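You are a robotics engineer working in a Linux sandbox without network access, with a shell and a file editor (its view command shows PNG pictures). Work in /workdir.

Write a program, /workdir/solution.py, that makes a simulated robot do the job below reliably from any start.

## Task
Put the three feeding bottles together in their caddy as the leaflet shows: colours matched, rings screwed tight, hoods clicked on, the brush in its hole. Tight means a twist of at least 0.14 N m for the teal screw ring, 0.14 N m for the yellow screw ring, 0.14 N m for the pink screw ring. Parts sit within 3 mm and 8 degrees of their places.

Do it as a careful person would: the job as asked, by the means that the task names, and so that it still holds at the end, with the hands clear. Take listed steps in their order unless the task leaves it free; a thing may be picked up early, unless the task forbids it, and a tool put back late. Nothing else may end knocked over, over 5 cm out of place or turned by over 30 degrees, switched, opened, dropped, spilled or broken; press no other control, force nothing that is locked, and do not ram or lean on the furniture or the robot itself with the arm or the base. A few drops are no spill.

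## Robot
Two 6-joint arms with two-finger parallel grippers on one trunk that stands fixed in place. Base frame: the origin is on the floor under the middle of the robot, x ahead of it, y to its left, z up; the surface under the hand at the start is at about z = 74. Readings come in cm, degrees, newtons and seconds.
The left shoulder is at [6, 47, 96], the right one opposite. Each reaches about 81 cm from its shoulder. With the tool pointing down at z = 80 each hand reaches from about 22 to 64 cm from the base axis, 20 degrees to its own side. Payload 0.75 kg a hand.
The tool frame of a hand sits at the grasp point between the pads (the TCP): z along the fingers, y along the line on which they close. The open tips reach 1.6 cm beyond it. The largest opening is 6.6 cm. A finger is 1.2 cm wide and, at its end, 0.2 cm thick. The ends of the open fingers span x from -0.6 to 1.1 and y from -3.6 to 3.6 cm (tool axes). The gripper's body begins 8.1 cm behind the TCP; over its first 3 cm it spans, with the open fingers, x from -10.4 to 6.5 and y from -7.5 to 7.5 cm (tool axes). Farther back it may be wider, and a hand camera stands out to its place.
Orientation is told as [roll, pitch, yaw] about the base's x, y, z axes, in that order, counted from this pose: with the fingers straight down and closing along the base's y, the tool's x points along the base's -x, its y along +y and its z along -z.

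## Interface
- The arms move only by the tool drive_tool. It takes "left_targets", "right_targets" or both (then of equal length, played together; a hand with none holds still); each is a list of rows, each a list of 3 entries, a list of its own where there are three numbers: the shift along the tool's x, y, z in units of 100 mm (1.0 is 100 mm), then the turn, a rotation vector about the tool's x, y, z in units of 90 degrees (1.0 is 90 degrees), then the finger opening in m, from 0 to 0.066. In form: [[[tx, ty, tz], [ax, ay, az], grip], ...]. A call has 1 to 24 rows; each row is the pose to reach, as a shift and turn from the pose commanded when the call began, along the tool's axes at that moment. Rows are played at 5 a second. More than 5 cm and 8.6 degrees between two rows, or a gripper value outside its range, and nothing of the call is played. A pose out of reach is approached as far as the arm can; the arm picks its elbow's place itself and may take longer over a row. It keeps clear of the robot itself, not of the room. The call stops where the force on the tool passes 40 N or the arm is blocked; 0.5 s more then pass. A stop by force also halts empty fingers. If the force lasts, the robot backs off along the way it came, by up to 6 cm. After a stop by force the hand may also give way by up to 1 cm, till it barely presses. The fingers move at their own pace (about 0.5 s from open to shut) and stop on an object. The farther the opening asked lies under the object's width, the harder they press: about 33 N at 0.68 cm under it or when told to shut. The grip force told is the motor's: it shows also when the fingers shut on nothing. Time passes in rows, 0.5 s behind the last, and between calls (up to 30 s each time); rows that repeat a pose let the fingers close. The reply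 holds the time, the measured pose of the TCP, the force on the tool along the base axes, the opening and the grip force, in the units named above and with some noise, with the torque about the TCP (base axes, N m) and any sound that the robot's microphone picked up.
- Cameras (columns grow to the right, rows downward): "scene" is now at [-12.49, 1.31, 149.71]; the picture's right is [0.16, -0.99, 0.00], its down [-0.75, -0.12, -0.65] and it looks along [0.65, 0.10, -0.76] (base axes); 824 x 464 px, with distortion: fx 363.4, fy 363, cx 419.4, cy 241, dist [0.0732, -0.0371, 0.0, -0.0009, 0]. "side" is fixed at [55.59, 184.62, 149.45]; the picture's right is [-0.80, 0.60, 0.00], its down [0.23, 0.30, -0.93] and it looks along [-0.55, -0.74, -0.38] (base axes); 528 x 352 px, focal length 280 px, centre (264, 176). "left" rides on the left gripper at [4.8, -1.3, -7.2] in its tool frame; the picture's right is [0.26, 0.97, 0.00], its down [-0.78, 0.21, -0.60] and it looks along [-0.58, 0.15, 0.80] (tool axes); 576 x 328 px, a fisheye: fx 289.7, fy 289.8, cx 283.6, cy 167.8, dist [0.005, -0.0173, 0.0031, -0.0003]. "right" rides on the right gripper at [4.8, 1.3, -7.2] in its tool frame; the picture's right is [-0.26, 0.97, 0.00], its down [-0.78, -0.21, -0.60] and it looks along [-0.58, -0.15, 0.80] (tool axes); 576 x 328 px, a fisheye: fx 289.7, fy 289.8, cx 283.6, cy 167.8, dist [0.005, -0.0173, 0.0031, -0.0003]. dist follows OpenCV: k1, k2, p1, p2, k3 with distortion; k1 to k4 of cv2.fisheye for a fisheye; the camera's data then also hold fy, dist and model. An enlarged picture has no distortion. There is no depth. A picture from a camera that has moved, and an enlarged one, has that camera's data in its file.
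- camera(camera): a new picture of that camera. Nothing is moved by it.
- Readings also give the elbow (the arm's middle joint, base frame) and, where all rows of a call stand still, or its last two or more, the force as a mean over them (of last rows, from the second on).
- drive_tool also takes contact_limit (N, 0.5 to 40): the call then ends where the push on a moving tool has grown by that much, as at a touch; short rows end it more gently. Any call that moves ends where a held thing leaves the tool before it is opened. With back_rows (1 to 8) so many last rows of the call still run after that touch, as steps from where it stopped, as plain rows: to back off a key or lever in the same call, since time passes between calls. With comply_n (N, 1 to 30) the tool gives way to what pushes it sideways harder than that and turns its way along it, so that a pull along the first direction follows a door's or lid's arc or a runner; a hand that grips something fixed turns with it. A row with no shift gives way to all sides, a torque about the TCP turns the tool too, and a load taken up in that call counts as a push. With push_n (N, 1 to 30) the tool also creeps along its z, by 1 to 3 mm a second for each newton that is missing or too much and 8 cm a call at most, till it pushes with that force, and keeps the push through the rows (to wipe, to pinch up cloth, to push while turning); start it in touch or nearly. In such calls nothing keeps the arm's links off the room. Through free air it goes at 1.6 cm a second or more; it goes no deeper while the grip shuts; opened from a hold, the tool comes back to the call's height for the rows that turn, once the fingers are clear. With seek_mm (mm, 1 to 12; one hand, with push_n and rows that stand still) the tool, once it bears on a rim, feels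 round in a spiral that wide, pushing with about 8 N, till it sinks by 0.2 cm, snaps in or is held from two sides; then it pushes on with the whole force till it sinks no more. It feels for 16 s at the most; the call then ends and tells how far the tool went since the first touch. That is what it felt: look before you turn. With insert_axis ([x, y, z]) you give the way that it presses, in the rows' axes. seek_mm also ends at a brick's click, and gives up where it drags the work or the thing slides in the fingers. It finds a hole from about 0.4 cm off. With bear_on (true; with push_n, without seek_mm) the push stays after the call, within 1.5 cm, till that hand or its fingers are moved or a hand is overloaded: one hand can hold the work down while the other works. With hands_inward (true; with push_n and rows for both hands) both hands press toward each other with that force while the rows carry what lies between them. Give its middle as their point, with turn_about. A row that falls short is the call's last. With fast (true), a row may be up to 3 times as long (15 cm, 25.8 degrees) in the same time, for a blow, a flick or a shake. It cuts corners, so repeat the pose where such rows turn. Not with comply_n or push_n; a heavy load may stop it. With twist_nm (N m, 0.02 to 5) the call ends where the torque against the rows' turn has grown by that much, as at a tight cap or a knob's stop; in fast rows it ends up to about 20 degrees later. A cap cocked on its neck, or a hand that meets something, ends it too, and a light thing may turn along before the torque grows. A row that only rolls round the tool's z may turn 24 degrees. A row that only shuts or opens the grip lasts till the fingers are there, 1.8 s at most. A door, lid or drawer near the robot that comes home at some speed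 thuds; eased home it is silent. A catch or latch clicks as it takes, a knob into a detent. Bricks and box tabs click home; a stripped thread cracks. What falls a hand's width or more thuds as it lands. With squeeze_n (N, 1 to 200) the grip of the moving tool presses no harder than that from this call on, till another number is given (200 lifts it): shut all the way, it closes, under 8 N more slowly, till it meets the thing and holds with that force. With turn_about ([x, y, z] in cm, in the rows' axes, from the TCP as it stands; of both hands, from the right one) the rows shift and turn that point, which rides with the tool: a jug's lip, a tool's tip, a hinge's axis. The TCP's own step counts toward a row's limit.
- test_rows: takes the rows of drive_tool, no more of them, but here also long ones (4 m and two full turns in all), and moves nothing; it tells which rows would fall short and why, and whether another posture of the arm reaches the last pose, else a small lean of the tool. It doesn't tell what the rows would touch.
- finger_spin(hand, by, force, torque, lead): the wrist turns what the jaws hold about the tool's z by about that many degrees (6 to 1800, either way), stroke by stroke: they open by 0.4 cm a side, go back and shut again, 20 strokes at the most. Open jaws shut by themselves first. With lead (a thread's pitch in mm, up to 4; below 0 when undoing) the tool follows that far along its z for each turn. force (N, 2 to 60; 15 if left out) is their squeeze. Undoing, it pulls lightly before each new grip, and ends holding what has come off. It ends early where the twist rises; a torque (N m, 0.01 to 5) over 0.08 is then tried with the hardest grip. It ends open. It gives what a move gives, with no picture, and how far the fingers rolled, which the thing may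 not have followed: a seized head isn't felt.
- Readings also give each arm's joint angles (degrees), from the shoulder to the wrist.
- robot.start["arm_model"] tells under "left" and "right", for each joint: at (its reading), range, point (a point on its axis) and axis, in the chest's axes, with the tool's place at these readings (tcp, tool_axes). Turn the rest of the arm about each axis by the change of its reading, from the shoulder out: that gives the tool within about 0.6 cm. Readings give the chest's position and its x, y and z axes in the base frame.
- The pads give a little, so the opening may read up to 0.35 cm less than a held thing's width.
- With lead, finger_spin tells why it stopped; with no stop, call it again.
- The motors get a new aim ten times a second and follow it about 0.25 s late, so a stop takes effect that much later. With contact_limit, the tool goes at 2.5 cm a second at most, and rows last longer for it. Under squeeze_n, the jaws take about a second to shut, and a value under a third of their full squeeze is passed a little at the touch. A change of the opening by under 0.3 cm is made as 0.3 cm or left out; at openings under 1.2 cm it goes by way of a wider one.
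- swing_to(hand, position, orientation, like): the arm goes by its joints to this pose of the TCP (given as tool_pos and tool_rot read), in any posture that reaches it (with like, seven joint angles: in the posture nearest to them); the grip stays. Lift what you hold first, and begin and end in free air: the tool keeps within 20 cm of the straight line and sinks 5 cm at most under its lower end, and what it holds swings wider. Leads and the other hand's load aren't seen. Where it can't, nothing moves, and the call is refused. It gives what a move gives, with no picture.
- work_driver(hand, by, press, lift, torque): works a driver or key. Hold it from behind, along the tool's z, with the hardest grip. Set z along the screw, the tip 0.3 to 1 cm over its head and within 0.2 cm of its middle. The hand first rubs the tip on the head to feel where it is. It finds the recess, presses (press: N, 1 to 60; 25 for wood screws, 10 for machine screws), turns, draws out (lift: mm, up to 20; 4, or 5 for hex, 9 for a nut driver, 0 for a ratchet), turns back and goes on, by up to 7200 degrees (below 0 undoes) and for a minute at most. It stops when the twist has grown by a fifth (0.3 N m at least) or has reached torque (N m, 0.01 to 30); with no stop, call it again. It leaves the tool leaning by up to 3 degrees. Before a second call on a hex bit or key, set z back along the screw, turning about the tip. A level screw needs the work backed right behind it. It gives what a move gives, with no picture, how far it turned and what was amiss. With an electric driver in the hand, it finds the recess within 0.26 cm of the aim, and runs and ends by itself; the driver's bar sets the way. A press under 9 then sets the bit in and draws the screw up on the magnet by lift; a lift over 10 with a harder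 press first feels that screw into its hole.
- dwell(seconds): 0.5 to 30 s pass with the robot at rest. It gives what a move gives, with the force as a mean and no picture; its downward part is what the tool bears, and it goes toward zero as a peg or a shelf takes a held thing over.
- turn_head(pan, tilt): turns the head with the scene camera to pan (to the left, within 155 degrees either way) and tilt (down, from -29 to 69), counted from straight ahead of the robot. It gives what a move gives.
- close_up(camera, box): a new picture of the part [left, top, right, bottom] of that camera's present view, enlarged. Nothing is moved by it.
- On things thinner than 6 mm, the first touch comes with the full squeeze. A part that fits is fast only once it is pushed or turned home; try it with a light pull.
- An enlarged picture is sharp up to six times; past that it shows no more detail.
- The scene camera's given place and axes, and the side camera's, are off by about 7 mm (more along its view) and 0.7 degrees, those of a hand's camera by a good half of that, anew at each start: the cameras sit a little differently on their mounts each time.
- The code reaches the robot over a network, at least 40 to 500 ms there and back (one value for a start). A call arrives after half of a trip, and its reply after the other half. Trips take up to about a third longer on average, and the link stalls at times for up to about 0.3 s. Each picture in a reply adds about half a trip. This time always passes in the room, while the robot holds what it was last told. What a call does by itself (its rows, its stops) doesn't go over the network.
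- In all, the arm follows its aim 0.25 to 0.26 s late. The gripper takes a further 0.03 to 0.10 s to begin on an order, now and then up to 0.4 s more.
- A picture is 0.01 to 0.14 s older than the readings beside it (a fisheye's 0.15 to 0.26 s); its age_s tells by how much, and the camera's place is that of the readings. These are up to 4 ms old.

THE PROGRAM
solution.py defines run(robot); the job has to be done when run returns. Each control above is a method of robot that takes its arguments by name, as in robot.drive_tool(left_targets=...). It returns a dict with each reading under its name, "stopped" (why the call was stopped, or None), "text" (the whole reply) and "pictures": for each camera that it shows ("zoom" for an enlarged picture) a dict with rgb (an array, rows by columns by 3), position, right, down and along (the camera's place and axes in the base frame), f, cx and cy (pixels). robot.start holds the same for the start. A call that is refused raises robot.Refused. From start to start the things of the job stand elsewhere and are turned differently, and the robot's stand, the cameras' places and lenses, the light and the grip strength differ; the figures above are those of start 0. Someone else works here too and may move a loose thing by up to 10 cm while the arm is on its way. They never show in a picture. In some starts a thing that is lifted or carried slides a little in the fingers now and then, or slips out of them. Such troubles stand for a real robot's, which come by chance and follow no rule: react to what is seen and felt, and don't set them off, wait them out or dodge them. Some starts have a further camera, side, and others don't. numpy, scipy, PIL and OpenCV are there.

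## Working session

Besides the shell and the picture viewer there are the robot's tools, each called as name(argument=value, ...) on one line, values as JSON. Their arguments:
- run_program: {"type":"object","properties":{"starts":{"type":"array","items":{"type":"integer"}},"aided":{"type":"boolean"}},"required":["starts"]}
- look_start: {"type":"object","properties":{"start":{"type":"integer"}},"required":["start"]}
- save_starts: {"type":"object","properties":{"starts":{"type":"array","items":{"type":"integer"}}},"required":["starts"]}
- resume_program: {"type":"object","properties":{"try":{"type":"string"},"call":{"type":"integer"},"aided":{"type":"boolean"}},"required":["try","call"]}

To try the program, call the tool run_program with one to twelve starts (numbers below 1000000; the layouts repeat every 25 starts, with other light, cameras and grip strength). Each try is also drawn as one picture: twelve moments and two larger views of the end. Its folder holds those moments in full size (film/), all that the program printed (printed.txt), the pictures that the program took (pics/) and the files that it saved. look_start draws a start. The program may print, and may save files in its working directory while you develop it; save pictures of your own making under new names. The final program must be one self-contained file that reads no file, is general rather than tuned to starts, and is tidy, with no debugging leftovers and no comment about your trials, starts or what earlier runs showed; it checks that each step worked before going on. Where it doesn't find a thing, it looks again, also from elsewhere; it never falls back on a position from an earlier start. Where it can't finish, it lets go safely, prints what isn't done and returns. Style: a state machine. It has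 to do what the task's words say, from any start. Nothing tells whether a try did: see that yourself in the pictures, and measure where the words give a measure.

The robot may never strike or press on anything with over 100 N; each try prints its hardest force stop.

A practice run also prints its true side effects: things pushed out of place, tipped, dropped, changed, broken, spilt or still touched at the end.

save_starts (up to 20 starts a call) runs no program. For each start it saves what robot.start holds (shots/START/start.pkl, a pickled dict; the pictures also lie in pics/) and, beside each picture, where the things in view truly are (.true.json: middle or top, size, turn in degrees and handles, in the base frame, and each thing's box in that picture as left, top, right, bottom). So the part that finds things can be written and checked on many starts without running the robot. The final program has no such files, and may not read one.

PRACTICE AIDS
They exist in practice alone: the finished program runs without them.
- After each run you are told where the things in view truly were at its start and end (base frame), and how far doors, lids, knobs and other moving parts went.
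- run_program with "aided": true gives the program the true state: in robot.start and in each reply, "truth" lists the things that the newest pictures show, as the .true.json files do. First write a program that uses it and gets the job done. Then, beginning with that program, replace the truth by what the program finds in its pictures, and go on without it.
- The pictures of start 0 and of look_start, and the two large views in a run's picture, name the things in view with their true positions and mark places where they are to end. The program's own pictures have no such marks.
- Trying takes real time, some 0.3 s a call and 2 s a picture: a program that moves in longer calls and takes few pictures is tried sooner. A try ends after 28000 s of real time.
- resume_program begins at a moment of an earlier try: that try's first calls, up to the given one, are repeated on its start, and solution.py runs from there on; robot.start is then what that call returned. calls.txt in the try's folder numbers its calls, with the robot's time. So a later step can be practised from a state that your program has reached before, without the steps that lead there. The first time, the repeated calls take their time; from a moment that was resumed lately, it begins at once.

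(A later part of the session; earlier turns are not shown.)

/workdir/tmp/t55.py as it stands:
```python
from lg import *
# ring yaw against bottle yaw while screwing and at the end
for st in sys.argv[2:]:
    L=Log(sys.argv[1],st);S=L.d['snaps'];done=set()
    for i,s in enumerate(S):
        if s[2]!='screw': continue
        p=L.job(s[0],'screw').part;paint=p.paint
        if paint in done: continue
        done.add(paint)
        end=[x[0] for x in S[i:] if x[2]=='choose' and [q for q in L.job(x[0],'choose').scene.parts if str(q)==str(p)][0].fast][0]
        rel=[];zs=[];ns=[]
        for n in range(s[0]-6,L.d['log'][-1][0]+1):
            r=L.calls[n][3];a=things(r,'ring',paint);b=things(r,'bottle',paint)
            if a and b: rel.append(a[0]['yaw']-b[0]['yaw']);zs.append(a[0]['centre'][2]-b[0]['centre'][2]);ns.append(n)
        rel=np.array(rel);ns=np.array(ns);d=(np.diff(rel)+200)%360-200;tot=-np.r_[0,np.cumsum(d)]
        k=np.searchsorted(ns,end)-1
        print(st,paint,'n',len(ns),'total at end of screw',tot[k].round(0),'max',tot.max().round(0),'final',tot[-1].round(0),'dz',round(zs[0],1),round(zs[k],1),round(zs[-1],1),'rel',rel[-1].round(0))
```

```bash
cd /workdir; cat src/e_scene.py
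```

```text
# ---------------------------------------------------------------- the scene

# The caddy stands on a mat that carries three pegs and the brush's stand (in the caddy's first axes).
MAT_LOW, MAT_HIGH = np.array([-22.2, -38.3, -4.0]), np.array([10.9, 33.6, -3.0])
PEG = Shape([(0, 0), (1.05, 0), (1.05, 5.5), (0, 5.5)])
BRUSH_STAND = Shape([(0.65, 0), (1.2, 0), (1.2, 2), (0.65, 2)])
POSTS = [(PEG, (-16.0, 20.25)), (PEG, (-5.5, 20.25)), (PEG, (5.0, 20.25)), (BRUSH_STAND, (-15.0, -14.8))]
# The leaflet leans back; its axes start at the middle one of the three discs printed on it.
DISC_LEVEL, DISC_RADIUS, DISC_PITCH, LEAFLET_LEAN = 1.15, 1.6, 5.1, 29
LEAFLET_LOW, LEAFLET_HIGH = np.array([0, -12.4, -5.8]), np.array([12, 29.8, 25.0])
# The plate that carries the arms, with the margin that the robot keeps from it (in the base frame).
ROBOT_PLATE = np.array([[-25, -64, 70], [17.8, 64, 83.8]])
# Room that is kept out of until it has been seen.
UNSEEN = np.array([[-35, -70, -4], [40, 70, 9.5]])
LEAFLET_UNSEEN = np.array([[16, -40, -4], [40, 40, 22]])
# Swings and slides in the fingers from which a held part is looked for.
SLIPS = [(0, 0), (14, 0), (-14, 0), (0, 0.7), (0, -0.7), (30, 0), (-30, 0)]


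class Part:
    def __init__(self, kind, paint):
        self.kind, self.paint = kind, paint
        self.pose = None
        self.seated = False
        self.hole = None
        self.fast = False
        self.turned = self.pushes = 0

    def __str__(self):
        return f"{self.paint} {self.kind}"

    @property
    def middle(self):
        return middle_of(self.kind, self.pose)

    @property
    def done(self):
        return self.seated and (self.fast or self.kind not in ("ring", "hood"))


class Scene:
    """What is known of the work place: the fixtures and where each part is."""

    def __init__(self, caddy):
        self.parts = [Part(kind, paint) for kind, paints in PAINTS.items() for paint in paints]
        self.boxes = {"unseen": (caddy, *UNSEEN), "leaflet": (caddy, *LEAFLET_UNSEEN)}
        self.anchor(caddy)

    def anchor(self, caddy):
        """Put the fixtures where this pose of the caddy has them."""
        self.caddy = self.frame = caddy
        self.table, self.mat = caddy[2, 3] + MAT_LOW[2], caddy[2, 3] + MAT_HIGH[2]
        self.boxes.update(caddy=(caddy, CADDY_LOW, CADDY_HIGH), mat=(caddy, MAT_LOW, MAT_HIGH),
                          robot=(pose(), *ROBOT_PLATE))
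        self.posts = [(shape, caddy @ pose(position=[*place, MAT_HIGH[2]])) for shape, place in POSTS]

    def move_caddy(self, caddy):
        """The caddy has slid to this pose, with all that sits in it."""
        for part in self.parts:
            if part.seated:
                part.pose = caddy @ inverse(self.caddy) @ part.pose
        self.caddy = caddy
        self.boxes["caddy"] = (caddy, CADDY_LOW, CADDY_HIGH)

    def local(self, point):
        return (point - self.frame[:3, 3]) @ self.frame[:3, :3]

    def spot(self, x, y, z=MAT_HIGH[2]):
        return self.frame[:3, 3] + self.frame[:3, :3] @ [x, y, z]

    def floor_at(self, point):
        local = self.local(point)[:2]
        return self.mat if np.all((local > MAT_LOW[:2]) & (local < MAT_HIGH[:2])) else self.table

    def find_leaflet(self, views):
        rows = [row_of_dots(view, self.caddy[2, 3] + DISC_LEVEL, DISC_RADIUS, DISC_PITCH) for view in views]
        rows = [row[0] for row in rows if row and 10 < self.local(row[0][:3, 3])[0] < 29]
        if rows:
            row = np.median(rows, 0)
            axes = about(2, math.degrees(math.atan2(row[1, 0], row[0, 0]))) @ about(1, LEAFLET_LEAN)
            self.boxes["leaflet"] = (pose(axes, row[:3, 3]), LEAFLET_LOW, LEAFLET_HIGH)

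    # -- room

    def height(self, points):
        """The distance of points from the table and the mat."""
        return self.clearance(points, ["caddy", "leaflet", "unseen", "robot", PEG, BRUSH_STAND, *self.parts])

    def solids(self, without=()):
        return ([post for post in self.posts if post[0] not in without]
                + [(BODIES[part.kind], part.pose) for part in self.parts
                   if part.pose is not None and part not in without])

    def clearance(self, points, without=(), cap=6.0):
        """The distance of points from everything known, up to a cap."""
        flat = points.reshape(-1, 3)
        least = np.minimum(flat[:, 2] - self.table, cap) if "table" not in without else np.full(len(flat), cap)
        for name, (place, low, high) in self.boxes.items():
            if name not in without:
                beyond = abs(apply(inverse(place), flat) - (low + high) / 2) - (high - low) / 2
                near = np.maximum(np.maximum(beyond[:, 0], beyond[:, 1]), beyond[:, 2]) < cap
                beyond = beyond[near]
                least[near] = np.minimum(least[near], norm(np.maximum(beyond, 0)) + np.minimum(beyond.max(1), 0))
        x, y, z = flat.T.copy()
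        for shape, place in self.solids(without):
            centre, reach = apply(place, shape.centre[None])[0], shape.radius + cap
            near = np.flatnonzero(z < centre[2] + reach)
            near = near[(x[near] - centre[0]) ** 2 + (y[near] - centre[1]) ** 2 < reach ** 2]
            if len(near):
                least[near] = np.minimum(least[near], shape.distance(apply(inverse(place), flat[near])))
        return least.reshape(points.shape[:-1])

    def hidden(self, eye, rays, depths, without=()):
        """Which rays meet something known before their depth."""
        blocked = np.zeros(len(rays), bool)
        for shape, place in self.solids(without):
            miss, depth = passing(shape, place, eye, rays, 0.1)
            blocked |= (miss < 0.1) & (depth < depths)
        for name, (place, low, high) in self.boxes.items():
            way = rays @ place[:3, :3] + 1e-9
            crossings = (np.array([low, high])[:, None] - apply(inverse(place), eye[None])) / way
            enters, leaves = crossings.min(0).max(1), crossings.max(0).min(1)
            blocked |= (enters < leaves) & (enters > 0) & (enters < depths) & (name not in without)
        return blocked

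    def in_sight(self, arm, tool, gap, points, without=()):
        """Which points the hand's camera shows from a tool pose."""
        eye = (tool @ arm.camera_mount())[:3, 3]
        return (in_picture(arm, tool, gap, points)
                & ~self.hidden(eye, unit(points - eye), norm(points - eye) - 0.4, without))

    def unrest(self, kind, place):
        """How far a part at this pose floats over everything or sinks into something."""
        skin = apply(place, SKINS[kind])
        hollow = ["caddy"] * (kind in ("bottle", "brush")) + [part for part in self.parts if part.seated]
        return max(self.clearance(skin).min(), -self.clearance(skin, hollow).min(), 0)

    # -- measuring a part by its edges

    def traced(self, part, place, view, scale):
        """The points of a placed part's contour that a view shows, their normals, their misses and their merits."""
        back = np.linalg.inv(place)
        points, normals, outermost = contour(part.kind, apply(back, view.eye[None])[0])
        points, normals = apply(place, points), unit(normals @ back[:3, :3])
        shown = view.inside(view.pixels(points), 8) & self.in_sight(view.arm, view.tool, view.gap, points, [part])
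        if shown.sum() < 10:
            return np.zeros((0, 3)), np.zeros((0, 3)), np.zeros(0), np.zeros(0)
        points, normals = points[shown], normals[shown]
        return points, normals, *edges_near(view, part.paint, points, normals, outermost[shown], scale)

    def tracked(self, part, start, views, spread, axes=np.eye(3), squash=np.eye(4)):
        """A part's pose fitted to the edges near a start, and the share of its contour that fits.

        spread tells how far it may lie from the start, in the given axes."""
        middle = pose(position=PAINTED[part.kind].centre)
        first = at = start @ middle
        basis = np.kron(np.eye(2), axes)
        stiffness = basis @ np.diag(np.array(spread, float) ** -2) @ basis.T
        for scale in (0.3, 0.2, 0.12, 0.08, 0.05, 0.035, 0.025, 0.025):
            found = [self.traced(part, squash @ at @ inverse(middle), view, scale) for view in views]
            points, normals, miss, merit = map(np.concatenate, zip(*found))
            if not len(points):
                return start, 0.0
            slope = np.c_[normals, np.radians(np.cross(points - at[:3, 3], normals))]
            drift, step = np.r_[at[:3, 3] - first[:3, 3], turn_of(at[:3, :3] @ first[:3, :3].T)], np.zeros(6)
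            for _ in range(3):
                fit = 1 / (1 + ((miss - slope @ step) / scale) ** 2)
                weight = 60 / len(miss) * merit * (fit / scale) ** 2
                step = np.linalg.solve(slope.T @ (weight[:, None] * slope) + stiffness,
                                       slope.T @ (weight * miss) - stiffness @ drift)
            at = nudged(at, step)
        return at @ inverse(middle), np.mean(merit * fit)

    def in_hand(self, part, view):
        """The pose of a part that may have slid or swung between the fingers, and the share that fits.

        A picture hardly tells how the slim brush leans toward the camera; it keeps its lean unless it has moved."""
        shape, tool, held = PAINTED[part.kind], view.tool, inverse(view.tool) @ part.pose
        pinched = view.gap / TEAT_WIDTH if part.kind == "teat" and 2 < view.gap < TEAT_WIDTH else 1
        squash = tool @ np.diag([1, pinched, 1, 1]) @ inverse(tool)
        eyes, rays = edge_rays([view], [self.unexplained(view, part.paint, [part])], part.middle,
                               shape.radius + 2, 300)
        if len(rays) < 30:
            return part.pose, 0.0
        eyes, rays, best = apply(inverse(tool), eyes), rays @ tool[:3, :3], (part.pose, 0.0)
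        for (swing, slide), by_colour in itertools.product(SLIPS, (False, True)):
            start = pose(about(1, swing), [0, 0, slide]) @ held
            if by_colour:
                start = fit_shape(shape, start, eyes, rays, (0.8, 0.5, 0.3, 0.2, 0.12, 0.08), (1, 0.15, 1, 2, 12, 2))[0]
            place, share = self.tracked(part, tool @ start, [view], (0.5, 0.2, 0.5, 3, 8, 3), tool[:3, :3], squash)
            if share > best[1] + 0.02:
                best = place, share
            if by_colour and best[1] > 0.7:
                break
        if part.kind == "brush":
            foot = best[0][:3, 3]
            sight = unit(foot - view.eye)
            shift = np.cross(sight, np.cross(foot - part.pose[:3, 3], sight))
            if norm(shift) < 0.5:
                return shifted(part.pose, shift), best[1]
        return best

    # -- finding the parts

    def agreement(self, kind, place, views, masks, without=()):
        """How well a placed part covers its colour (0 to 1), and how many views' worth of it is in sight."""
        shape, centre = PAINTED[kind], middle_of(kind, place)
        spots = np.stack(np.meshgrid(*[np.linspace(-1, 1, 30) * (shape.radius + 0.6)] * 2, [0]), -1).reshape(-1, 3)
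        hits = total = sight = 0.0
        for view, mask in zip(views, masks):
            points = centre + spots @ frame_on(centre - view.eye).T
            if not view.inside(view.pixels(points)).any():
                continue
            miss, depth = passing(shape, place, view.eye, unit(points - view.eye))
            points, miss, depth = points[miss < 0.5], miss[miss < 0.5], depth[miss < 0.5]
            pixels, within = view.pixels(points), miss < 0
            painted = view.shows(mask, pixels)
            plain = view.shows(view.readable if kind == "ring" else ~view.blind, pixels)
            if (plain & within).any():
                plain &= (painted & within) | ~self.hidden(view.eye, unit(points - view.eye), depth, without)
                hits += np.sum(painted & within) / within.sum()
                total += np.sum(plain & (within | painted)) / within.sum()
                sight += np.sum(plain & within) / within.sum()
        return hits / max(total, 0.05), sight

    def unexplained(self, view, paint, without=()):
        """The pixels of a colour that no known part accounts for."""
        mask = view.masks[paint]
        pixels = np.argwhere(mask[1::3, 1::3])
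        taken = np.zeros(mask[1::3, 1::3].shape, np.uint8)
        for part in self.parts:
            if part.paint == paint and part.pose is not None and part not in without and len(pixels):
                shape = SOLID_BOTTLE if part.kind == "bottle" else BODIES[part.kind]
                rays = view.rays(3 * pixels[:, ::-1] + 1)
                under = passing(shape, part.pose, view.eye, rays, 0.2)[0] < 0.15
                for upper in without if part.seated else ():
                    under &= passing(BODIES[upper.kind], upper.pose, view.eye, rays)[0] > 0.5
                taken[tuple(pixels[under].T)] = 1
        taken = cv2.dilate(cv2.resize(taken, mask.shape[::-1], interpolation=cv2.INTER_NEAREST), np.ones((5, 5)))
        return mask & (taken == 0)

    def patches(self, views, masks):
        """The thickest points of coloured patches over the work place, thickest first: (view number, pixel)."""
        found = []
        for number, (view, mask) in enumerate(zip(views, masks)):
            whole = filled(mask).astype(np.uint8)
            thickness = cv2.distanceTransform(whole, cv2.DIST_L2, 3)
            _, labels, stats, _ = cv2.connectedComponentsWithStats(whole)
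            for label in np.flatnonzero(stats[1:, 4] > 60) + 1:
                pixel = np.unravel_index(np.argmax(thickness * (labels == label)), mask.shape)
                place = view.on_level(pixel[::-1], self.table + 3)
                scale, local = norm(place - view.eye) / view.lens["f"], self.local(place)
                if (stats[label, 4] * scale ** 2 > 2.4 and thickness[pixel] * scale > 0.3
                        and MAT_LOW[0] - 7 < local[0] < 38 and abs(local[1]) < 66):
                    found.append((-thickness[pixel] * scale, number, pixel[::-1]))
        return [(number, np.array(pixel, float)) for _, number, pixel in sorted(found)]

    def guesses(self, kinds, view, mask, pixel):
        """Placed parts whose outline fits the patch at a pixel of one view: (kind, pose).

        A lying bottle's sleeve looks much alike both ways round, so both are given."""
        floor = self.floor_at(view.on_level(pixel, self.table + 2.5))
        eyes, rays = edge_rays([view], [mask], view.on_level(pixel, floor + 2), 4 + 3 * ("vent" in kinds), 100)
        fits = {}
        for kind in kinds if len(rays) > 15 else ():
            shape = PAINTED[kind]
            for tilt in RESTS[kind]:
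                for azimuth in range(0, 360, 45) if tilt % 180 else [0]:
                    start = resting(kind, [0, 0, floor], tilt, azimuth)
                    thick = apply(start, np.array([[0, 0, 6.2 if kind == "vent" else shape.centre[2]]]))[0]
                    if kind == "bottle":
                        thick -= shape.width * unit(np.cross(start[:3, 2], np.cross(view.rays(pixel), start[:3, 2])))
                    start = shifted(start, view.on_level(pixel, thick[2]) - thick)
                    place, share = fit_shape(shape, start, eyes, rays, (1.2, 0.8, 0.5, 0.3, 0.2, 0.12),
                                             (3, 3, 0.25, 6, 6, 30))
                    fits.setdefault((kind, tilt), []).append((share, kind, place))
        fits = [max(same, key=lambda fit: fit[0]) for same in fits.values()]
        best = max([fit[0] for fit in fits], default=0)
        fits = [fit[1:] for fit in fits if fit[0] > max(0.25, 0.7 * best)]
        lying = [place for kind, place in fits if kind == "bottle" and place[2, 2] < 0.7]
        return fits + [("bottle", turned_over("bottle", place)) for place in lying]

    def judged(self, kind, place, views, masks, spread):
        """A pose fitted to all the views, and its merit; None where it does not hold up."""
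        place, share = refined(kind, place, views, masks, spread)
        cover, sight = self.agreement(kind, place, views, masks)
        unrest = self.unrest(kind, place)
        if cover < 0.64 or sight < 0.5 or unrest > 0.85:
            return None
        doubt = 0.04 / sight + 0.2 * max(unrest - 0.3, 0)
        return cover + 0.3 * share - doubt + 0.04 * (place[2, 2] > 0.85), kind, place

    def candidates(self, paint, views, former):
        """Placed parts that would explain the patches of a colour, best first: (merit, kind, pose)."""
        masks = [self.unexplained(view, paint) for view in views]
        kinds = [kind for kind in PAINTS if paint in PAINTS[kind]]
        found = [self.judged(kind, place, views, masks, (1, 1, 0.3, 6, 6, 6)) for kind, place in former]
        tried = []
        for number, pixel in self.patches(views, masks):
            view = views[number]
            spot, ray = view.on_level(pixel, self.table + 3), view.rays(pixel)
            settled = any(fit and fit[0] > 1.05 and norm(np.cross(middle_of(*fit[1:]) - view.eye, ray)) < 3.2
                          for fit in found[len(former):])
            if not settled and sum(norm(spot - old) < 2.5 for old in tried) < 3:
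                tried.append(spot)
                found += [self.judged(kind, place, views, masks, (3, 3, 0.6, 10, 10, 10))
                          for kind, place in self.guesses(kinds, view, masks[number], pixel)]
        return sorted(filter(None, found), key=lambda fit: -fit[0])

    def search(self, paint, views, former, out_of_sight):
        """Give the patches of a colour to the parts that are lost or out of sight; gives the parts found."""
        free = [part for part in self.parts if part.paint == paint and (part.pose is None or part in out_of_sight)]
        known = [(part.kind, former[part]) for part in free if part in former]
        found, spots = [], []
        for merit, kind, place in self.candidates(paint, views, known) if free else ():
            spot = middle_of(kind, place)

            def remoteness(part):
                if part in former:
                    return norm(middle_of(kind, former[part]) - spot)
                return 15 if part.pose is None else 20 + norm(part.middle - spot)

            if all(norm(spot - other) > 3.2 or merit > rival for other, rival in spots):
                owners = [part for part in free if part.kind == kind and part not in found
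                          and (part.pose is None or merit > 0.95)]
                spots.append((spot, np.inf if owners else merit - 0.08))
                if owners:
                    found.append(min(owners, key=remoteness))
                    found[-1].pose = place
        return found

    def observe(self, views, target=None):
        """Bring the loose parts up to date with these views; gives those that were seen."""
        seen, out_of_sight, former = [], [], {}
        for part in self.parts:
            if part.pose is not None and not part.seated:
                masks = [self.unexplained(view, part.paint, [part]) for view in views]
                cover, sight = self.agreement(part.kind, part.pose, views, masks, [part])
                if sight < 0.5:
                    out_of_sight.append(part)
                elif cover > 0.62 and part is not target:
                    seen.append(part)
                else:
                    former[part] = part.pose
        for part in former:
            part.pose = None
        paints = dict.fromkeys(part.paint for part in self.parts)
        while paints:
            found = [part for paint in paints for part in self.search(paint, views, former, out_of_sight)]
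            seen, out_of_sight = seen + found, [part for part in out_of_sight if part not in found]
            paints = dict.fromkeys(part.paint for part in self.parts if part.pose is None and found)
        return seen
```

```bash
cd /workdir; cat src/d_parts.py; cat tmp/lg.py; cat tmp/sh.py
```

```text
# ---------------------------------------------------------------- the parts

class Shape:
    """A solid of revolution about z, given by its outline of (radius, height) points."""

    STEP, FLOOR = 0.05, -8.0

    def __init__(self, outline):
        self.outline = a = np.array(outline, float)
        self.width = a[:, 0].max()
        self.centre = np.array([0, 0, (a[:, 1].min() + a[:, 1].max()) / 2])
        self.radius = norm(a - self.centre[1:]).max()
        grid = np.stack(np.meshgrid(np.arange(0, 11, self.STEP), np.arange(self.FLOOR, 20, self.STEP)), -1)
        least, inside = np.full(grid.shape[:2], np.inf), np.zeros(grid.shape[:2], bool)
        for p, q in zip(a, np.roll(a, -1, 0)):
            if p[0] > 0 or q[0] > 0:
                share = np.clip((grid - p) @ (q - p) / ((q - p) @ (q - p)), 0, 1)
                least = np.minimum(least, norm(grid - p - share[..., None] * (q - p)))
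            if p[1] != q[1]:
                share = (grid[..., 1] + 1e-6 - p[1]) / (q[1] - p[1])
                inside ^= (share >= 0) & (share < 1) & (grid[..., 0] < p[0] + share * (q[0] - p[0]))
        self.table = np.where(inside, -least, least).astype(np.float32)

    def distance(self, points):
        """Signed distance of points in the shape's own axes."""
        at = [(points[..., 2] - self.FLOOR) / self.STEP, np.hypot(points[..., 0], points[..., 1]) / self.STEP]
        return map_coordinates(self.table, at, order=1, mode="nearest", prefilter=False)

    def graze(self, eyes, rays, step=0.16):
        """How near each ray passes (below zero: through it), where, and the normal there; in own axes."""
        eyes = np.broadcast_to(eyes, rays.shape)
        depth = np.sum((self.centre - eyes) * rays, -1)
        rows = np.arange(len(rays))
        for offsets in (np.arange(-self.radius, self.radius + step, step), np.linspace(-step, step, 9)):
            depths = depth[:, None] + offsets
            d = self.distance(eyes[:, None] + depths[..., None] * rays[:, None])
            depth = depths[rows, d.argmin(1)]
        touch = eyes + depth[:, None] * rays
        across = unit(np.cross(rays, [0.31, 0.52, 0.79]))
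        normal = sum(way * (self.distance(touch + 0.03 * way) - self.distance(touch - 0.03 * way))[:, None] / 0.06
                     for way in (across, np.cross(rays, across)))
        return d.min(1), touch, normal

    def skin(self, spacing):
        """Points spread over the surface."""
        points = []
        for p, q in zip(self.outline, self.outline[1:]):
            for r, z in np.linspace(p, q, int(norm(q - p) / spacing) + 1, endpoint=False):
                count = int(2 * math.pi * r / spacing) + 1
                points.append(about(2, np.arange(count) * 360 / count)[:, :, 0] * r + [0, 0, z])
        return np.vstack(points)


class Sleeve:
    """The coloured cup round a bottle's foot. Only its outside shows; the clear wall bleaches the rest."""

    width, low, high = 2.725, 0.05, 4.62
    centre = np.array([0, 0, (low + high) / 2])
    radius = math.hypot(width, (high - low) / 2)

    def graze(self, eyes, rays, _step=None):
        """As Shape.graze, but solved exactly."""
        eyes = np.broadcast_to(eyes, rays.shape)
        level = np.maximum(norm(rays[:, :2]), 1e-3)
        nearest = eyes - rays * (np.sum(eyes[:, :2] * rays[:, :2], 1) / level ** 2)[:, None]
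        aside = norm(nearest[:, :2])
        chord = rays * (np.sqrt(np.maximum(self.width ** 2 - aside ** 2, 0)) / level)[:, None]
        entry, leaving = nearest - chord, nearest + chord
        by_bottom = (eyes[:, 2] < self.low) & (entry[:, 2] < self.centre[2])
        entry = np.where(by_bottom[:, None], leaving, entry)
        entry[by_bottom, 2] = np.minimum(entry[by_bottom, 2], self.centre[2] - 0.01)
        outward = unit(entry * [1, 1, 0])
        rim = unit(np.cross(rays, np.cross(UP, outward)))
        rim = rim * np.sign(rim[:, 2:] * (entry[:, 2:] - self.centre[2]))
        end = np.where(entry[:, 2] > self.centre[2], self.high, self.low)
        over = (entry[:, 2] - end) * rim[:, 2]
        at_rim = (over > aside - self.width)[:, None]
        return (np.maximum(over, aside - self.width),
                np.where(at_rim, self.width * outward + end[:, None] * UP, nearest),
                np.where(at_rim, rim, unit(nearest * [1, 1, 0])))


OUTLINES = {
    "bottle": [(0, 0), (2.5, 0), (2.7, 0.2), (2.7, 8.2), (2.1, 9.3), (2.1, 10.8), (1.7, 10.8), (1.7, 9.2),
               (2.4, 8.0), (2.4, 0.3), (0, 0.3)],
    "vent": [(0, 0), (0.3, 0), (0.4, 0.12), (0.4, 5.4), (1.45, 5.4), (1.65, 5.7), (1.65, 6.2), (2.0, 6.2),
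             (2.0, 6.5), (1.06, 6.5), (1.06, 7.28), (0.9, 7.5), (0, 7.5)],
    "teat": [(0, 0), (2.02, 0), (2.02, 0.3), (1.5, 0.33), (1.515, 1.4), (1.43, 1.66), (0.66, 2.48), (0.55, 2.69),
             (0.52, 3.17), (0.6, 3.57), (0.57, 3.75), (0.3, 4.02), (0, 4.02)],
    "ring": [(2.15, 0), (2.52, 0), (2.585, 0.08), (2.59, 1.88), (2.51, 2.02), (2.21, 2.02), (2.21, 2.62),
             (2.13, 2.71), (1.545, 2.72), (1.55, 2.3), (2.0, 2.3), (2.15, 1.9)],
    "hood": [(0, 0), (2.5, 0), (2.565, 0.04), (2.565, 2.96), (2.1, 3.86), (1.88, 4.13), (1.64, 4.24), (0, 4.24)],
    "brush": [(0, 0), (0.45, 0), (0.6, 0.2), (0.6, 6.6), (0.3, 7.5), (0.15, 8.2), (1.0, 8.3), (1.0, 10.2),
              (0.4, 11.8), (0, 11.8)],
}
BODIES = {kind: Shape(outline) for kind, outline in OUTLINES.items()}
SOLID_BOTTLE = Shape(OUTLINES["bottle"][:6] + [(0, 10.8)])
PAINTED = dict(BODIES, bottle=Sleeve(), brush=Shape(OUTLINES["brush"][:5] + [(0, 7.5)]))
OPAQUE = dict(PAINTED, ring=Shape([(0, 0)] + OUTLINES["ring"][1:8] + [(0, 2.72)]))
# A brush stands only in a hole, which hides its foot.
STANDING_BRUSH = Shape([(0, 2), (0.6, 2)] + OUTLINES["brush"][3:5] + [(0, 7.5)])
RING_MOUTH = OUTLINES["ring"][8]
TEAT_WIDTH, VENT_CAP = 2.96, 2.1
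PAINTS = {"bottle": COLOURS, "vent": ["purple"] * 3, "teat": ["tan"] * 3, "ring": COLOURS, "hood": COLOURS,
          "brush": ["orange"]}
SKINS = {kind: shape.skin(0.6) for kind, shape in BODIES.items()}
# The ways in which a part can rest on a level top: the angle of its axis from the vertical.
RESTS = {"bottle": (0, 90), "vent": (75, 0), "teat": (0, 113), "ring": (0, 180, 90), "hood": (0, 180, 90),
         "brush": (0, 88)}


def resting(kind, place, tilt, azimuth=0.0):
    """The pose of a part that rests with its middle over a place on a level top."""
    axes = about(2, azimuth) @ about(1, tilt)
    middle = axes @ BODIES[kind].centre
    return pose(axes, np.asarray(place) - [middle[0], middle[1], (SKINS[kind] @ axes[2]).min()])


def fit_shape(shape, start, eyes, rays, scales, spread=(3, 3, 3, 30, 30, 30)):
    """Move a shape till the rays graze it; spread tells how far it may lie from its start.

    All outlines may lie a pixel or so too far in or out. Gives the pose and the share of the rays that fit."""
    middle = pose(position=shape.centre)
    first = at = start @ middle
    stiffness = np.diag(np.r_[spread, 0.001] ** -2)
    for scale in scales:
        axes = at[:3, :3]
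        own_eyes, own_rays = (eyes - at[:3, 3]) @ axes + shape.centre, rays @ axes
        miss, touch, normal = shape.graze(own_eyes, own_rays, max(0.12, min(scale, 0.3)))
        slope = np.c_[normal @ axes.T, np.radians(np.cross(touch - shape.centre, normal)) @ axes.T,
                      norm(touch - own_eyes)]
        weight = 60 / len(rays) / scale ** 2 / (1 + (miss / scale) ** 2) ** 2
        drift = np.r_[at[:3, 3] - first[:3, 3], turn_of(axes @ first[:3, :3].T), 0]
        at = nudged(at, np.linalg.solve(slope.T @ (weight[:, None] * slope) + stiffness,
                                        slope.T @ (weight * miss) - stiffness @ drift)[:6])
    return at @ inverse(middle), np.mean(1 / (1 + (miss / scale) ** 2))


def edge_rays(views, masks, centre, radius, most):
    """Eyes and rays of the masks' outlines that pass near a point."""
    eyes, rays = [np.zeros((0, 3))], [np.zeros((0, 3))]
    for view, mask in zip(views, masks):
        found = view.rays(view.outline(mask))
        found = found[(norm(np.cross(centre - view.eye, found)) < radius) & (found @ (centre - view.eye) > 0)]
        rays.append(found[np.random.default_rng(0).permutation(len(found))[:most]])
        eyes.append(np.tile(view.eye, (len(rays[-1]), 1)))
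    return np.vstack(eyes), np.vstack(rays)


def middle_of(kind, place):
    return apply(place, PAINTED[kind].centre[None])[0]


def passing(shape, place, eye, rays, within=0.7):
    """For each ray: how near it passes a placed shape, and at what depth."""
    centre = apply(place, shape.centre[None])[0] - eye
    miss, depth = norm(np.cross(centre, rays)) - shape.radius, rays @ centre
    near = (miss < within) & (depth > 0)
    miss[~near] = np.maximum(miss[~near], within)
    if near.any():
        own_eye = (eye - place[:3, 3]) @ place[:3, :3]
        miss[near], touch, _ = shape.graze(own_eye, rays[near] @ place[:3, :3], 0.25)
        depth[near] = norm(touch - own_eye)
    return miss, depth


def refined(kind, place, views, masks, spread, scales=(0.4, 0.25, 0.15, 0.1, 0.07, 0.05, 0.05)):
    """A part's pose fitted to the outlines near it, and the share of them that fits."""
    shape = STANDING_BRUSH if kind == "brush" and place[2, 2] > 0.95 else PAINTED[kind]
    eyes, rays = edge_rays(views, masks, middle_of(kind, place), PAINTED[kind].radius + 0.3 + 2 * scales[0],
                           60 + 240 // len(views))
    return fit_shape(shape, place, eyes, rays, scales, spread) if len(rays) > 15 else (place, 0.0)


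def contour(kind, eye):
    """Points on a part's edges as an eye sees them, their normals, and which are outermost; in own axes."""
    shape = OPAQUE[kind]
    steps = np.linspace(-1.15, 1.15, 56) * (shape.radius + 0.2)
    spots = np.stack(np.meshgrid(steps, steps, [0]), -1).reshape(-1, 3)
    rays = unit(shape.centre + spots @ frame_on(shape.centre - eye).T - eye)
    miss, touch, normals = shape.graze(eye, rays, 0.25)
    near = (miss > 0.02) & (miss < 0.02 + steps[1] - steps[0])
    normals = unit(normals[near])
    points = eye + rays[near] * norm(touch[near] - eye)[:, None] - miss[near, None] * normals
    exact = abs(shape.graze(eye, unit(points - eye))[0]) < 0.015
    points, normals = points[exact], normals[exact]
    if kind == "ring" and eye[2] > RING_MOUTH[1] + 0.12 * norm(eye):
        out = about(2, np.arange(0, 360, 6))[:, :, 0]
        mouth = RING_MOUTH[0] * out + RING_MOUTH[1] * UP
        inward = unit(np.cross(mouth - eye, np.cross(UP, out)))
        inward *= -np.sign(np.sum(inward * out, 1))[:, None]
        points, normals = np.vstack([points, mouth]), np.vstack([normals, inward])
    return points, normals, np.arange(len(points)) < exact.sum()


def edges_near(view, paint, points, normals, outermost, scale):
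    """For points on a contour: how far out the picture shows the edge of a colour, and how surely (0 to 1)."""
    at = view.pixels(points)
    out = 100 * (view.pixels(points + 0.01 * normals) - at)
    width = max(scale * np.median(norm(out)), 1.5)
    offsets = np.arange(-int(2 * width) - 7, int(2 * width) + 8)
    lines = at[:, None] + offsets[:, None] * unit(out)[:, None]
    along = unit(out)[:, None, ::-1] * [1, -1]
    shades = [view.sample(view.smooth, lines + k * along) for k in (-3, -1.5, 0, 1.5, 3)]
    rise = norm(np.gradient(np.mean(shades, 0), axis=1))
    askew = norm(shades[3] + shades[4] - shades[0] - shades[1]) / 6
    sharp = rise - (np.roll(rise, 4, 1) + np.roll(rise, -4, 1)) / 2 - askew
    peaks = (rise >= np.roll(rise, 1, 1)) & (rise > np.roll(rise, -1, 1)) & (abs(offsets) <= offsets[-1] - 6)
    colour = view.sample(view.tint(paint), lines)
    inner, outer = [(np.roll(colour, 3 * way, 1) + np.roll(colour, 5 * way, 1)) / 2 for way in (1, -1)]
    merit = (peaks * np.clip(sharp / 0.012, 0, 1) * np.clip(inner / 0.2 - 0.3, 0, 1)
             * np.clip(2.2 - 2 * outermost[:, None] * outer / (inner + 0.01), 0.2, 1))
    best = np.argmax(merit * np.exp(-0.5 * (offsets / (1.5 * width)) ** 2), 1)
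    return (offsets[0] + peak_of(rise, best)) / norm(out), merit[np.arange(len(at)), best]


def turned_over(kind, place):
    return place @ pose(about(0, 180), 2 * PAINTED[kind].centre)
from ld import *
import re,os,zlib,io
_dev=open('/workdir/src/x_dev.py').read()
exec(_dev[_dev.index('class Pk'):_dev.index('View.__getstate__')])
class Tap: pass
class Log:
    def __init__(s,run,st):
        s.dir=sorted(glob.glob(f'/workdir/runs/{int(run):03d}_start{st}')+glob.glob(f'/workdir/runs/{int(run):03d}_start{st}_*'))[0];s.d=pickle.load(open(s.dir+'/log.pkl','rb'));s.st=st
        s.robot=Rb();s.robot.start=s.d['start'];s.calls={c[0]:c for c in s.d['log']}
        s.files=dict(zip(list(s.d['views'])[::-1],sorted(glob.glob(s.dir+'/pics/*_zoom.png'),key=lambda f:-int(os.path.basename(f).split('_')[0]))))
    def job(s,n=None,name=None):
        global TAP;TAP=s.robot
        sn=[x for x in s.d['snaps'] if (n is None or x[0]<=n) and (name is None or x[2]==name)][-1]
        return Uk(io.BytesIO(zlib.decompress(sn[3]))).load()
    def view(s,n,job,own=False):
        e=s.d['views'][n];v=View.__new__(View);v.arm=job.arms[HANDS.index(e['hand'])];v.lens=e['lens'];v.q=e['q'];v.gap=e['gap'];v.outlines={};v.tints={};v.number=n
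        v.rgb=cv2.imread(s.files[n])[:,:,::-1].copy()
        if own: v.arm.calibration=e['cal']
        v.update();return v
    def views(s,a,b,job): return [s.view(n,job) for n in s.d['views'] if a<n<=b]
    def span(s,name,k=0):
        S=s.d['snaps'];i=[i for i,x in enumerate(S) if x[2]==name][k];return S[i][0],S[i+1][0]
def brief(sc,T,tol=.6,atol=8):
    b=[t for k,c,t in T if k=='brush'][0]['centre'];off=sc.caddy[:3,3]-[b[0]+15,b[1]+14.8,78];out=[]
    for p in sc.parts:
        if p.pose is None: out.append(f'{p}: LOST');continue
        t=min([t for k,cc,t in T if k==p.kind and cc==p.paint],key=lambda t:norm(t['centre']-cen(p)))
        e=cen(p)-t['centre']-off;a=angle(p.pose[:3,2],UP)
        if norm(e)>tol or abs(a-t['tilt'])>atol: out.append(f"{p}: {e.round(1)} {a:.0f}/{t['tilt']}")
    return f'off {off[:2]} '+'; '.join(out)
def things(r,kind=None,paint=None):
    return [t for t in r.get('truth',[]) if t['name'].split()[-1] in ('bottle','tube','teat','ring','hood','brush') and (kind is None or kind_of(t['name'])[0]==kind) and (paint is None or kind_of(t['name'])[1]==paint)]
def nearest(r,kind,paint,p):
    T=things(r,kind,paint); return min(T,key=lambda t:norm(t['centre']-p)) if T else None
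def offset(L):
    j=L.job(name='choose');b=[t for c in L.d['log'][:150] for t in things(c[3],'brush')][0]['centre']
    return np.array([b[0]+15,b[1]+14.8,78])-j.scene.frame[:3,3]
def noted(L,key):
    for line in L.d['notes']:
        w=line.split('] ',1)[1]
        if w.startswith(key): yield int(line[1:].split()[0]),w
from lg import *
# usage: sh.py run start cols size n... (suffix o: overlay of next snapshot)
L=Log(sys.argv[1],sys.argv[2]);ims=[]
for a in sys.argv[5:]:
    n=int(a.rstrip('om'));S=[x for x in L.d['snaps'] if x[0]>=n][0];j=L.job(S[0],S[2]);v=L.view(n,j)
    if a[-1]=='o':
        if j.held is not None: j.part.pose=v.tool@j.held
        im=overlay(v,j.scene,.15)
    elif a[-1]=='m': im=painted(v)[::-1,::-1]
    else: im=v.rgb[::-1,::-1]
    im=np.ascontiguousarray(im);cv2.putText(im,a,(5,30),0,1,(0,0,255),2);ims.append(im)
grid(ims,int(sys.argv[3]),size=int(sys.argv[4]))
```

```bash
cd /workdir/tmp; export OMP_NUM_THREADS=1 OPENBLAS_NUM_THREADS=1; python3 t55.py 33 142 143 144 145 146 147 148 149 150 151 152 154; d=$(ls -d ../runs/033_start154*); awk -F'[][ ]+' '$2>=390 && $2<=480' $d/notes.txt | cut -c1-200
```

```text
142 teal n 512 total at end of screw 720.0 max 721.0 final 721.0 dz 7.6 5.6 5.6 rel 66.0
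142 yellow n 406 total at end of screw 720.0 max 720.0 final 720.0 dz 7.7 5.6 5.6 rel -34.0
142 pink n 296 total at end of screw 721.0 max 721.0 final 721.0 dz 7.5 5.6 5.6 rel -12.0
143 teal n 594 total at end of screw 720.0 max 720.0 final 719.0 dz 7.7 5.6 5.6 rel -169.0
143 yellow n 390 total at end of screw 720.0 max 721.0 final 721.0 dz 7.7 5.6 5.6 rel 83.0
143 pink n 271 total at end of screw 719.0 max 719.0 final 719.0 dz 7.8 5.6 5.6 rel -171.0
144 teal n 587 total at end of screw 720.0 max 721.0 final 721.0 dz 7.8 5.6 5.6 rel 92.0
144 yellow n 435 total at end of screw 719.0 max 720.0 final 719.0 dz 7.6 5.6 5.6 rel 99.0
144 pink n 331 total at end of screw 720.0 max 720.0 final 720.0 dz 7.6 5.6 5.6 rel 79.0
145 teal n 578 total at end of screw 725.0 max 725.0 final 724.0 dz 7.5 5.6 5.6 rel -110.0
145 yellow n 409 total at end of screw 720.0 max 720.0 final 720.0 dz 7.6 5.6 5.6 rel 109.0
145 pink n 279 total at end of screw 721.0 max 721.0 final 721.0 dz 7.5 5.6 5.6 rel 83.0
146 teal n 594 total at end of screw 719.0 max 720.0 final 720.0 dz 7.8 5.6 5.6 rel 218.0
146 yellow n 487 total at end of screw 721.0 max 721.0 final 721.0 dz 7.5 5.6 5.6 rel -46.0
146 pink n 326 total at end of screw 720.0 max 721.0 final 720.0 dz 7.6 5.6 5.6 rel 220.0
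147 teal n 558 total at end of screw 720.0 max 720.0 final 720.0 dz 7.9 5.6 5.6 rel -160.0
147 yellow n 436 total at end of screw 721.0 max 721.0 final 721.0 dz 7.8 5.6 5.6 rel 277.0
147 pink n 292 total at end of screw 721.0 max 721.0 final 720.0 dz 7.8 5.6 5.6 rel -97.0
148 teal n 643 total at end of screw 720.0 max 720.0 final 720.0 dz 7.7 5.6 5.6 rel -143.0
148 yellow n 518 total at end of screw 719.0 max 720.0 final 720.0 dz 7.5 5.6 5.6 rel 10.0
148 pink n 336 total at end of screw 720.0 max 720.0 final 720.0 dz 7.7 5.6 5.6 rel -205.0
149 teal n 596 total at end of screw 720.0 max 721.0 final 721.0 dz 7.7 5.6 5.6 rel -243.0
149 yellow n 450 total at end of screw 720.0 max 720.0 final 720.0 dz 7.7 5.6 5.6 rel 111.0
149 pink n 285 total at end of screw 719.0 max 719.0 final 719.0 dz 7.7 5.6 5.6 rel -124.0
150 teal n 501 total at end of screw 719.0 max 720.0 final 719.0 dz 7.6 5.6 5.6 rel -66.0
150 yellow n 371 total at end of screw 720.0 max 721.0 final 721.0 dz 7.5 5.6 5.6 rel 155.0
150 pink n 263 total at end of screw 721.0 max 721.0 final 720.0 dz 7.7 5.6 5.6 rel 108.0
151 teal n 571 total at end of screw 720.0 max 721.0 final 720.0 dz 7.6 5.6 5.6 rel 33.0
151 yellow n 471 total at end of screw 720.0 max 720.0 final 720.0 dz 7.5 5.6 5.6 rel 291.0
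151 pink n 335 total at end of screw 720.0 max 721.0 final 720.0 dz 7.5 5.6 5.6 rel 183.0
152 teal n 497 total at end of screw 720.0 max 721.0 final 721.0 dz 7.8 5.6 5.6 rel -6.0
152 yellow n 360 total at end of screw 719.0 max 720.0 final 720.0 dz 7.9 5.6 5.6 rel -167.0
152 pink n 246 total at end of screw 717.0 max 717.0 final 716.0 dz 7.8 5.6 5.6 rel 115.0
154 teal n 581 total at end of screw 722.0 max 722.0 final 722.0 dz 7.7 5.6 5.6 rel 41.0
154 yellow n 484 total at end of screw 719.0 max 719.0 final 718.0 dz 7.9 5.6 5.6 rel 271.0
154 pink n 350 total at end of screw 721.0 max 722.0 final 721.0 dz 7.8 5.6 5.6 rel 137.0
[390 727s] follow tan teat [30.55 -0.49 74.67] [-0.37 -0.    0.93] moved [-0. -0. -0.] share 0.80 cover 0.98 sight 1.00
[394 732s] gripped 2.73 of 2.96 [-0.    0.07  0.03]
[397 735s] in hand [0.82 0.07 2.34] [-0.4  -0.01 -0.92] moved [-0.11  0.07 -0.02] 1.0 share 0.82 gap 2.73
[397 735s] STATE carry tan teat
[399 740s] SETBACK the right arm was stopped: stopped in row 14 (right hand): the held thing left the tool; the commanded pose is now the measured one
[399 740s] STATE recover tan teat
[402 746s] STATE search tan teat
[408 758s] search tan teat True [46.29 -5.33 76.55] lost []
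[408 758s] STATE choose tan teat
[408 758s] STATE review tan teat
[415 775s] caddy [array([ 0.06, -0.03, -0.03]), array([-0.03,  0.04,  0.04])]
[415 775s] in place? purple vent [-0.15 -0.1   0.05] across 0.15 tilt 1.6 share 0.41 cover 0.91 sight 1.75
[415 775s] in place? purple vent [-0.08 -0.15  0.01] across 0.17 tilt 0.6 share 0.33 cover 0.91 sight 1.72
[415 775s] in place? purple vent [-0.06 -0.13  0.01] across 0.13 tilt 0.6 share 0.31 cover 0.91 sight 1.84
[415 775s] STATE choose tan teat
[415 775s] move tan teat right 105 180 4.04 hole None [ 52.42 -17.31  76.98]
[415 775s] STATE inspect tan teat
[420 801s] follow tan teat [44.73 -5.77 77.45] [ 0.89  0.13 -0.43] moved [ 0.23 -0.19  0.03] share 0.15 cover 0.57 sight 0.98
[420 801s] SETBACK the tan teat is not where it was
[420 801s] STATE recover tan teat
[423 806s] STATE search tan teat
[430 822s] search tan teat True [46.35 -5.4  76.73] lost []
[430 822s] STATE choose tan teat
[430 822s] STATE review tan teat
[437 838s] caddy [array([ 0.03, -0.06, -0.04]), array([-0.05,  0.05,  0.05])]
[437 838s] in place? purple vent [-0.07 -0.13 -0.02] across 0.14 tilt 1.4 share 0.41 cover 0.89 sight 1.78
[437 838s] in place? purple vent [ 0.   -0.15 -0.01] across 0.13 tilt 1.4 share 0.27 cover 0.92 sight 1.71
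[437 838s] in place? purple vent [-0.04 -0.15  0.  ] across 0.14 tilt 0.8 share 0.30 cover 0.91 sight 1.79
[437 838s] STATE choose tan teat
[437 838s] move tan teat right 105 0 4.04 hole None [ 52.42 -17.31  76.98]
[437 838s] STATE inspect tan teat
[442 860s] follow tan teat [44.29 -5.49 77.59] [ 0.89  0.14 -0.43] moved [-0.26  0.2   0.01] share 0.21 cover 0.70 sight 1.00
[445 866s] follow tan teat [44.39 -5.51 77.55] [ 0.88  0.13 -0.45] moved [ 0.08 -0.04 -0.08] share 0.20 cover 0.69 sight 1.00
[445 866s] STATE take tan teat
[448 869s] follow tan teat [44.53 -5.54 77.53] [ 0.87  0.08 -0.49] moved [ 0.11 -0.14 -0.1 ] share 0.25 cover 0.73 sight 1.00
[454 877s] gripped 3.82 of 4.04 [-0.04  0.07  0.15]
[457 879s] in hand [0.19 0.15 1.55] [-0.99 -0.03  0.16] moved [-0.07  0.15  0.61] 5.8 share 0.07 gap 3.8
[457 879s] SETBACK the tan teat is not in the hand
[457 879s] STATE recover tan teat
[460 887s] STATE search tan teat
[466 897s] search tan teat True [46.34 -5.1  76.5 ] lost []
[466 897s] STATE choose tan teat
[466 897s] STATE review tan teat
[473 914s] caddy [array([ 0.03, -0.02, -0.02]), array([-0.03,  0.05,  0.03])]
[473 914s] in place? purple vent [-0.1  -0.13  0.03] across 0.15 tilt 1.4 share 0.40 cover 0.89 sight 1.78
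[473 914s] in place? purple vent [-0.   -0.14  0.04] across 0.14 tilt 1.5 share 0.30 cover 0.92 sight 1.74
[473 914s] in place? purple vent [-0.05 -0.12  0.04] across 0.13 tilt 1.0 share 0.31 cover 0.89 sight 1.80
[473 914s] STATE choose tan teat
[473 914s] move tan teat right 120 180 4.04 hole None [ 52.42 -17.31  76.98]
[473 914s] STATE inspect tan teat
[478 940s] follow tan teat [44.41 -4.65 78.05] [ 0.77 -0.11 -0.62] moved [-0.37  0.24  0.29] share 0.21 cover 0.64 sight 1.00
[478 940s] SETBACK the tan teat is not where it was
[478 940s] STATE recover tan teat
```

```bash
cd /workdir/tmp; export OMP_NUM_THREADS=1 OPENBLAS_NUM_THREADS=1; python3 sh.py 33 154 3 520 408o 420o 445o 457o 408 420 && echo ok; d=$(ls -d ../runs/033_start154*); tail -45 $d/notes.txt | cut -c1-200
```

```text
ok
[1420 2845s] STATE release yellow hood
[1424 2850s] in place? yellow hood [ 0.02  0.18 -0.14] across 0.11 tilt 0.7 share 0.52 cover 0.87 sight 1.00
[1424 2850s] STATE choose yellow hood
[1424 2850s] move pink hood right 35 0 5.1 hole 2 [53.34 -1.24 87.45]
[1424 2850s] STATE inspect pink hood
[1428 2862s] other way up 0.42 against 0.67
[1428 2862s] follow pink hood [ 64.5  -20.78  74.93] [ 0.36 -0.03  0.93] moved [0.17 0.11 0.08] share 0.67 cover 0.96 sight 1.00
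[1431 2867s] follow pink hood [ 64.48 -20.87  74.96] [ 0.37 -0.01  0.93] moved [-0.02 -0.05  0.03] share 0.76 cover 0.97 sight 1.00
[1431 2867s] STATE take pink hood
[1434 2870s] follow pink hood [ 64.47 -20.88  74.96] [ 0.36 -0.01  0.93] moved [-0.02 -0.01  0.01] share 0.77 cover 0.99 sight 1.00
[1438 2875s] gripped 5.0 of 5.1 [ 0.03 -0.01  0.02]
[1441 2878s] in hand [1.2  0.06 2.09] [-0.56  0.01 -0.83] moved [-0.07  0.06  0.01] 1.0 share 0.80 gap 5.0
[1441 2878s] STATE carry pink hood
[1444 2883s] caddy? 104 [ 0.04  0.02 -0.01]
[1447 2887s] in hand [1.2  0.06 2.1 ] [-0.57  0.   -0.82] moved [0.01 0.   0.01] 0.4 share 0.61 gap 5.0
[1447 2887s] STATE insert pink hood
[1448 2893s] line up [-0.07  0.05  0.01] -0.006437576460740502 0.15392284234198048
[1449 2895s] line up [ 0.04  0.01 -0.07] 0.07115795886001308 0.1515044867446084
[1450 2897s] peck -0.3 miss 0 lag 0.03 [-0.07  0.06  0.03] [-0.3, -0.2, 4.7]
[1451 2898s] push 6 [ 0.02  0.01 -0.05] [4.2, 1.9, 11.4] 
[1452 2899s] push 10 [-0.06 -0.03 -0.06] [-5.0, -5.1, 11.1] 
[1453 2900s] push 14 [-0.22 -0.21 -0.03] [9.2, 8.2, 10.1] 
[1454 2901s] push 18 [-0.22 -0.24 -0.12] [-1.8, -2.1, 20.1] 
[1455 2902s] push 22 [-0.25 -0.33 -0.31] [0.7, 0.4, 23.0] snap
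[1456 2904s] STATE release pink hood
[1460 2909s] in place? pink hood [-0.1   0.14 -0.16] across 0.20 tilt 2.7 share 0.50 cover 0.90 sight 1.00
[1460 2909s] STATE choose pink hood
[1460 2909s] STATE search teal hood
[1466 2920s] search teal hood True [59.46 42.09 76.63] lost []
[1466 2920s] STATE choose teal hood
[1466 2920s] STATE review teal hood
[1473 2935s] caddy [array([-0.01, -0.04, -0.01]), array([-0.08,  0.07,  0.09])]
[1473 2935s] in place? teal ring [-0.   -0.01  0.03] across 0.02 tilt 1.2 share 0.40 cover 0.87 sight 1.92
[1473 2935s] in place? yellow hood [-0.03  0.06 -0.2 ] across 0.20 tilt 1.7 share 0.32 cover 0.83 sight 1.99
[1473 2935s] in place? pink hood [-0.14  0.1  -0.13] across 0.21 tilt 1.9 share 0.37 cover 0.94 sight 1.99
[1473 2935s] STATE choose teal hood
[1473 2935s] move teal hood left 65 0 5.1 hole 0 [53.06 15.78 87.45]
[1473 2935s] STATE inspect teal hood
[1476 2942s] other way up 0.00 against 0.00
[1476 2942s] follow teal hood [58.42 43.93 76.79] [ 0.49 -0.87 -0.08] moved [0. 0. 0.] share 0.00 cover 0.00 sight 1.00
[1476 2942s] SETBACK the teal hood is not where it was
[1476 2942s] STATE recover teal hood
[1478 2946s] STATE search teal hood
[1484 2955s] search teal hood False False lost ['teal hood']
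[1484 2955s] STATE survey teal hood
```

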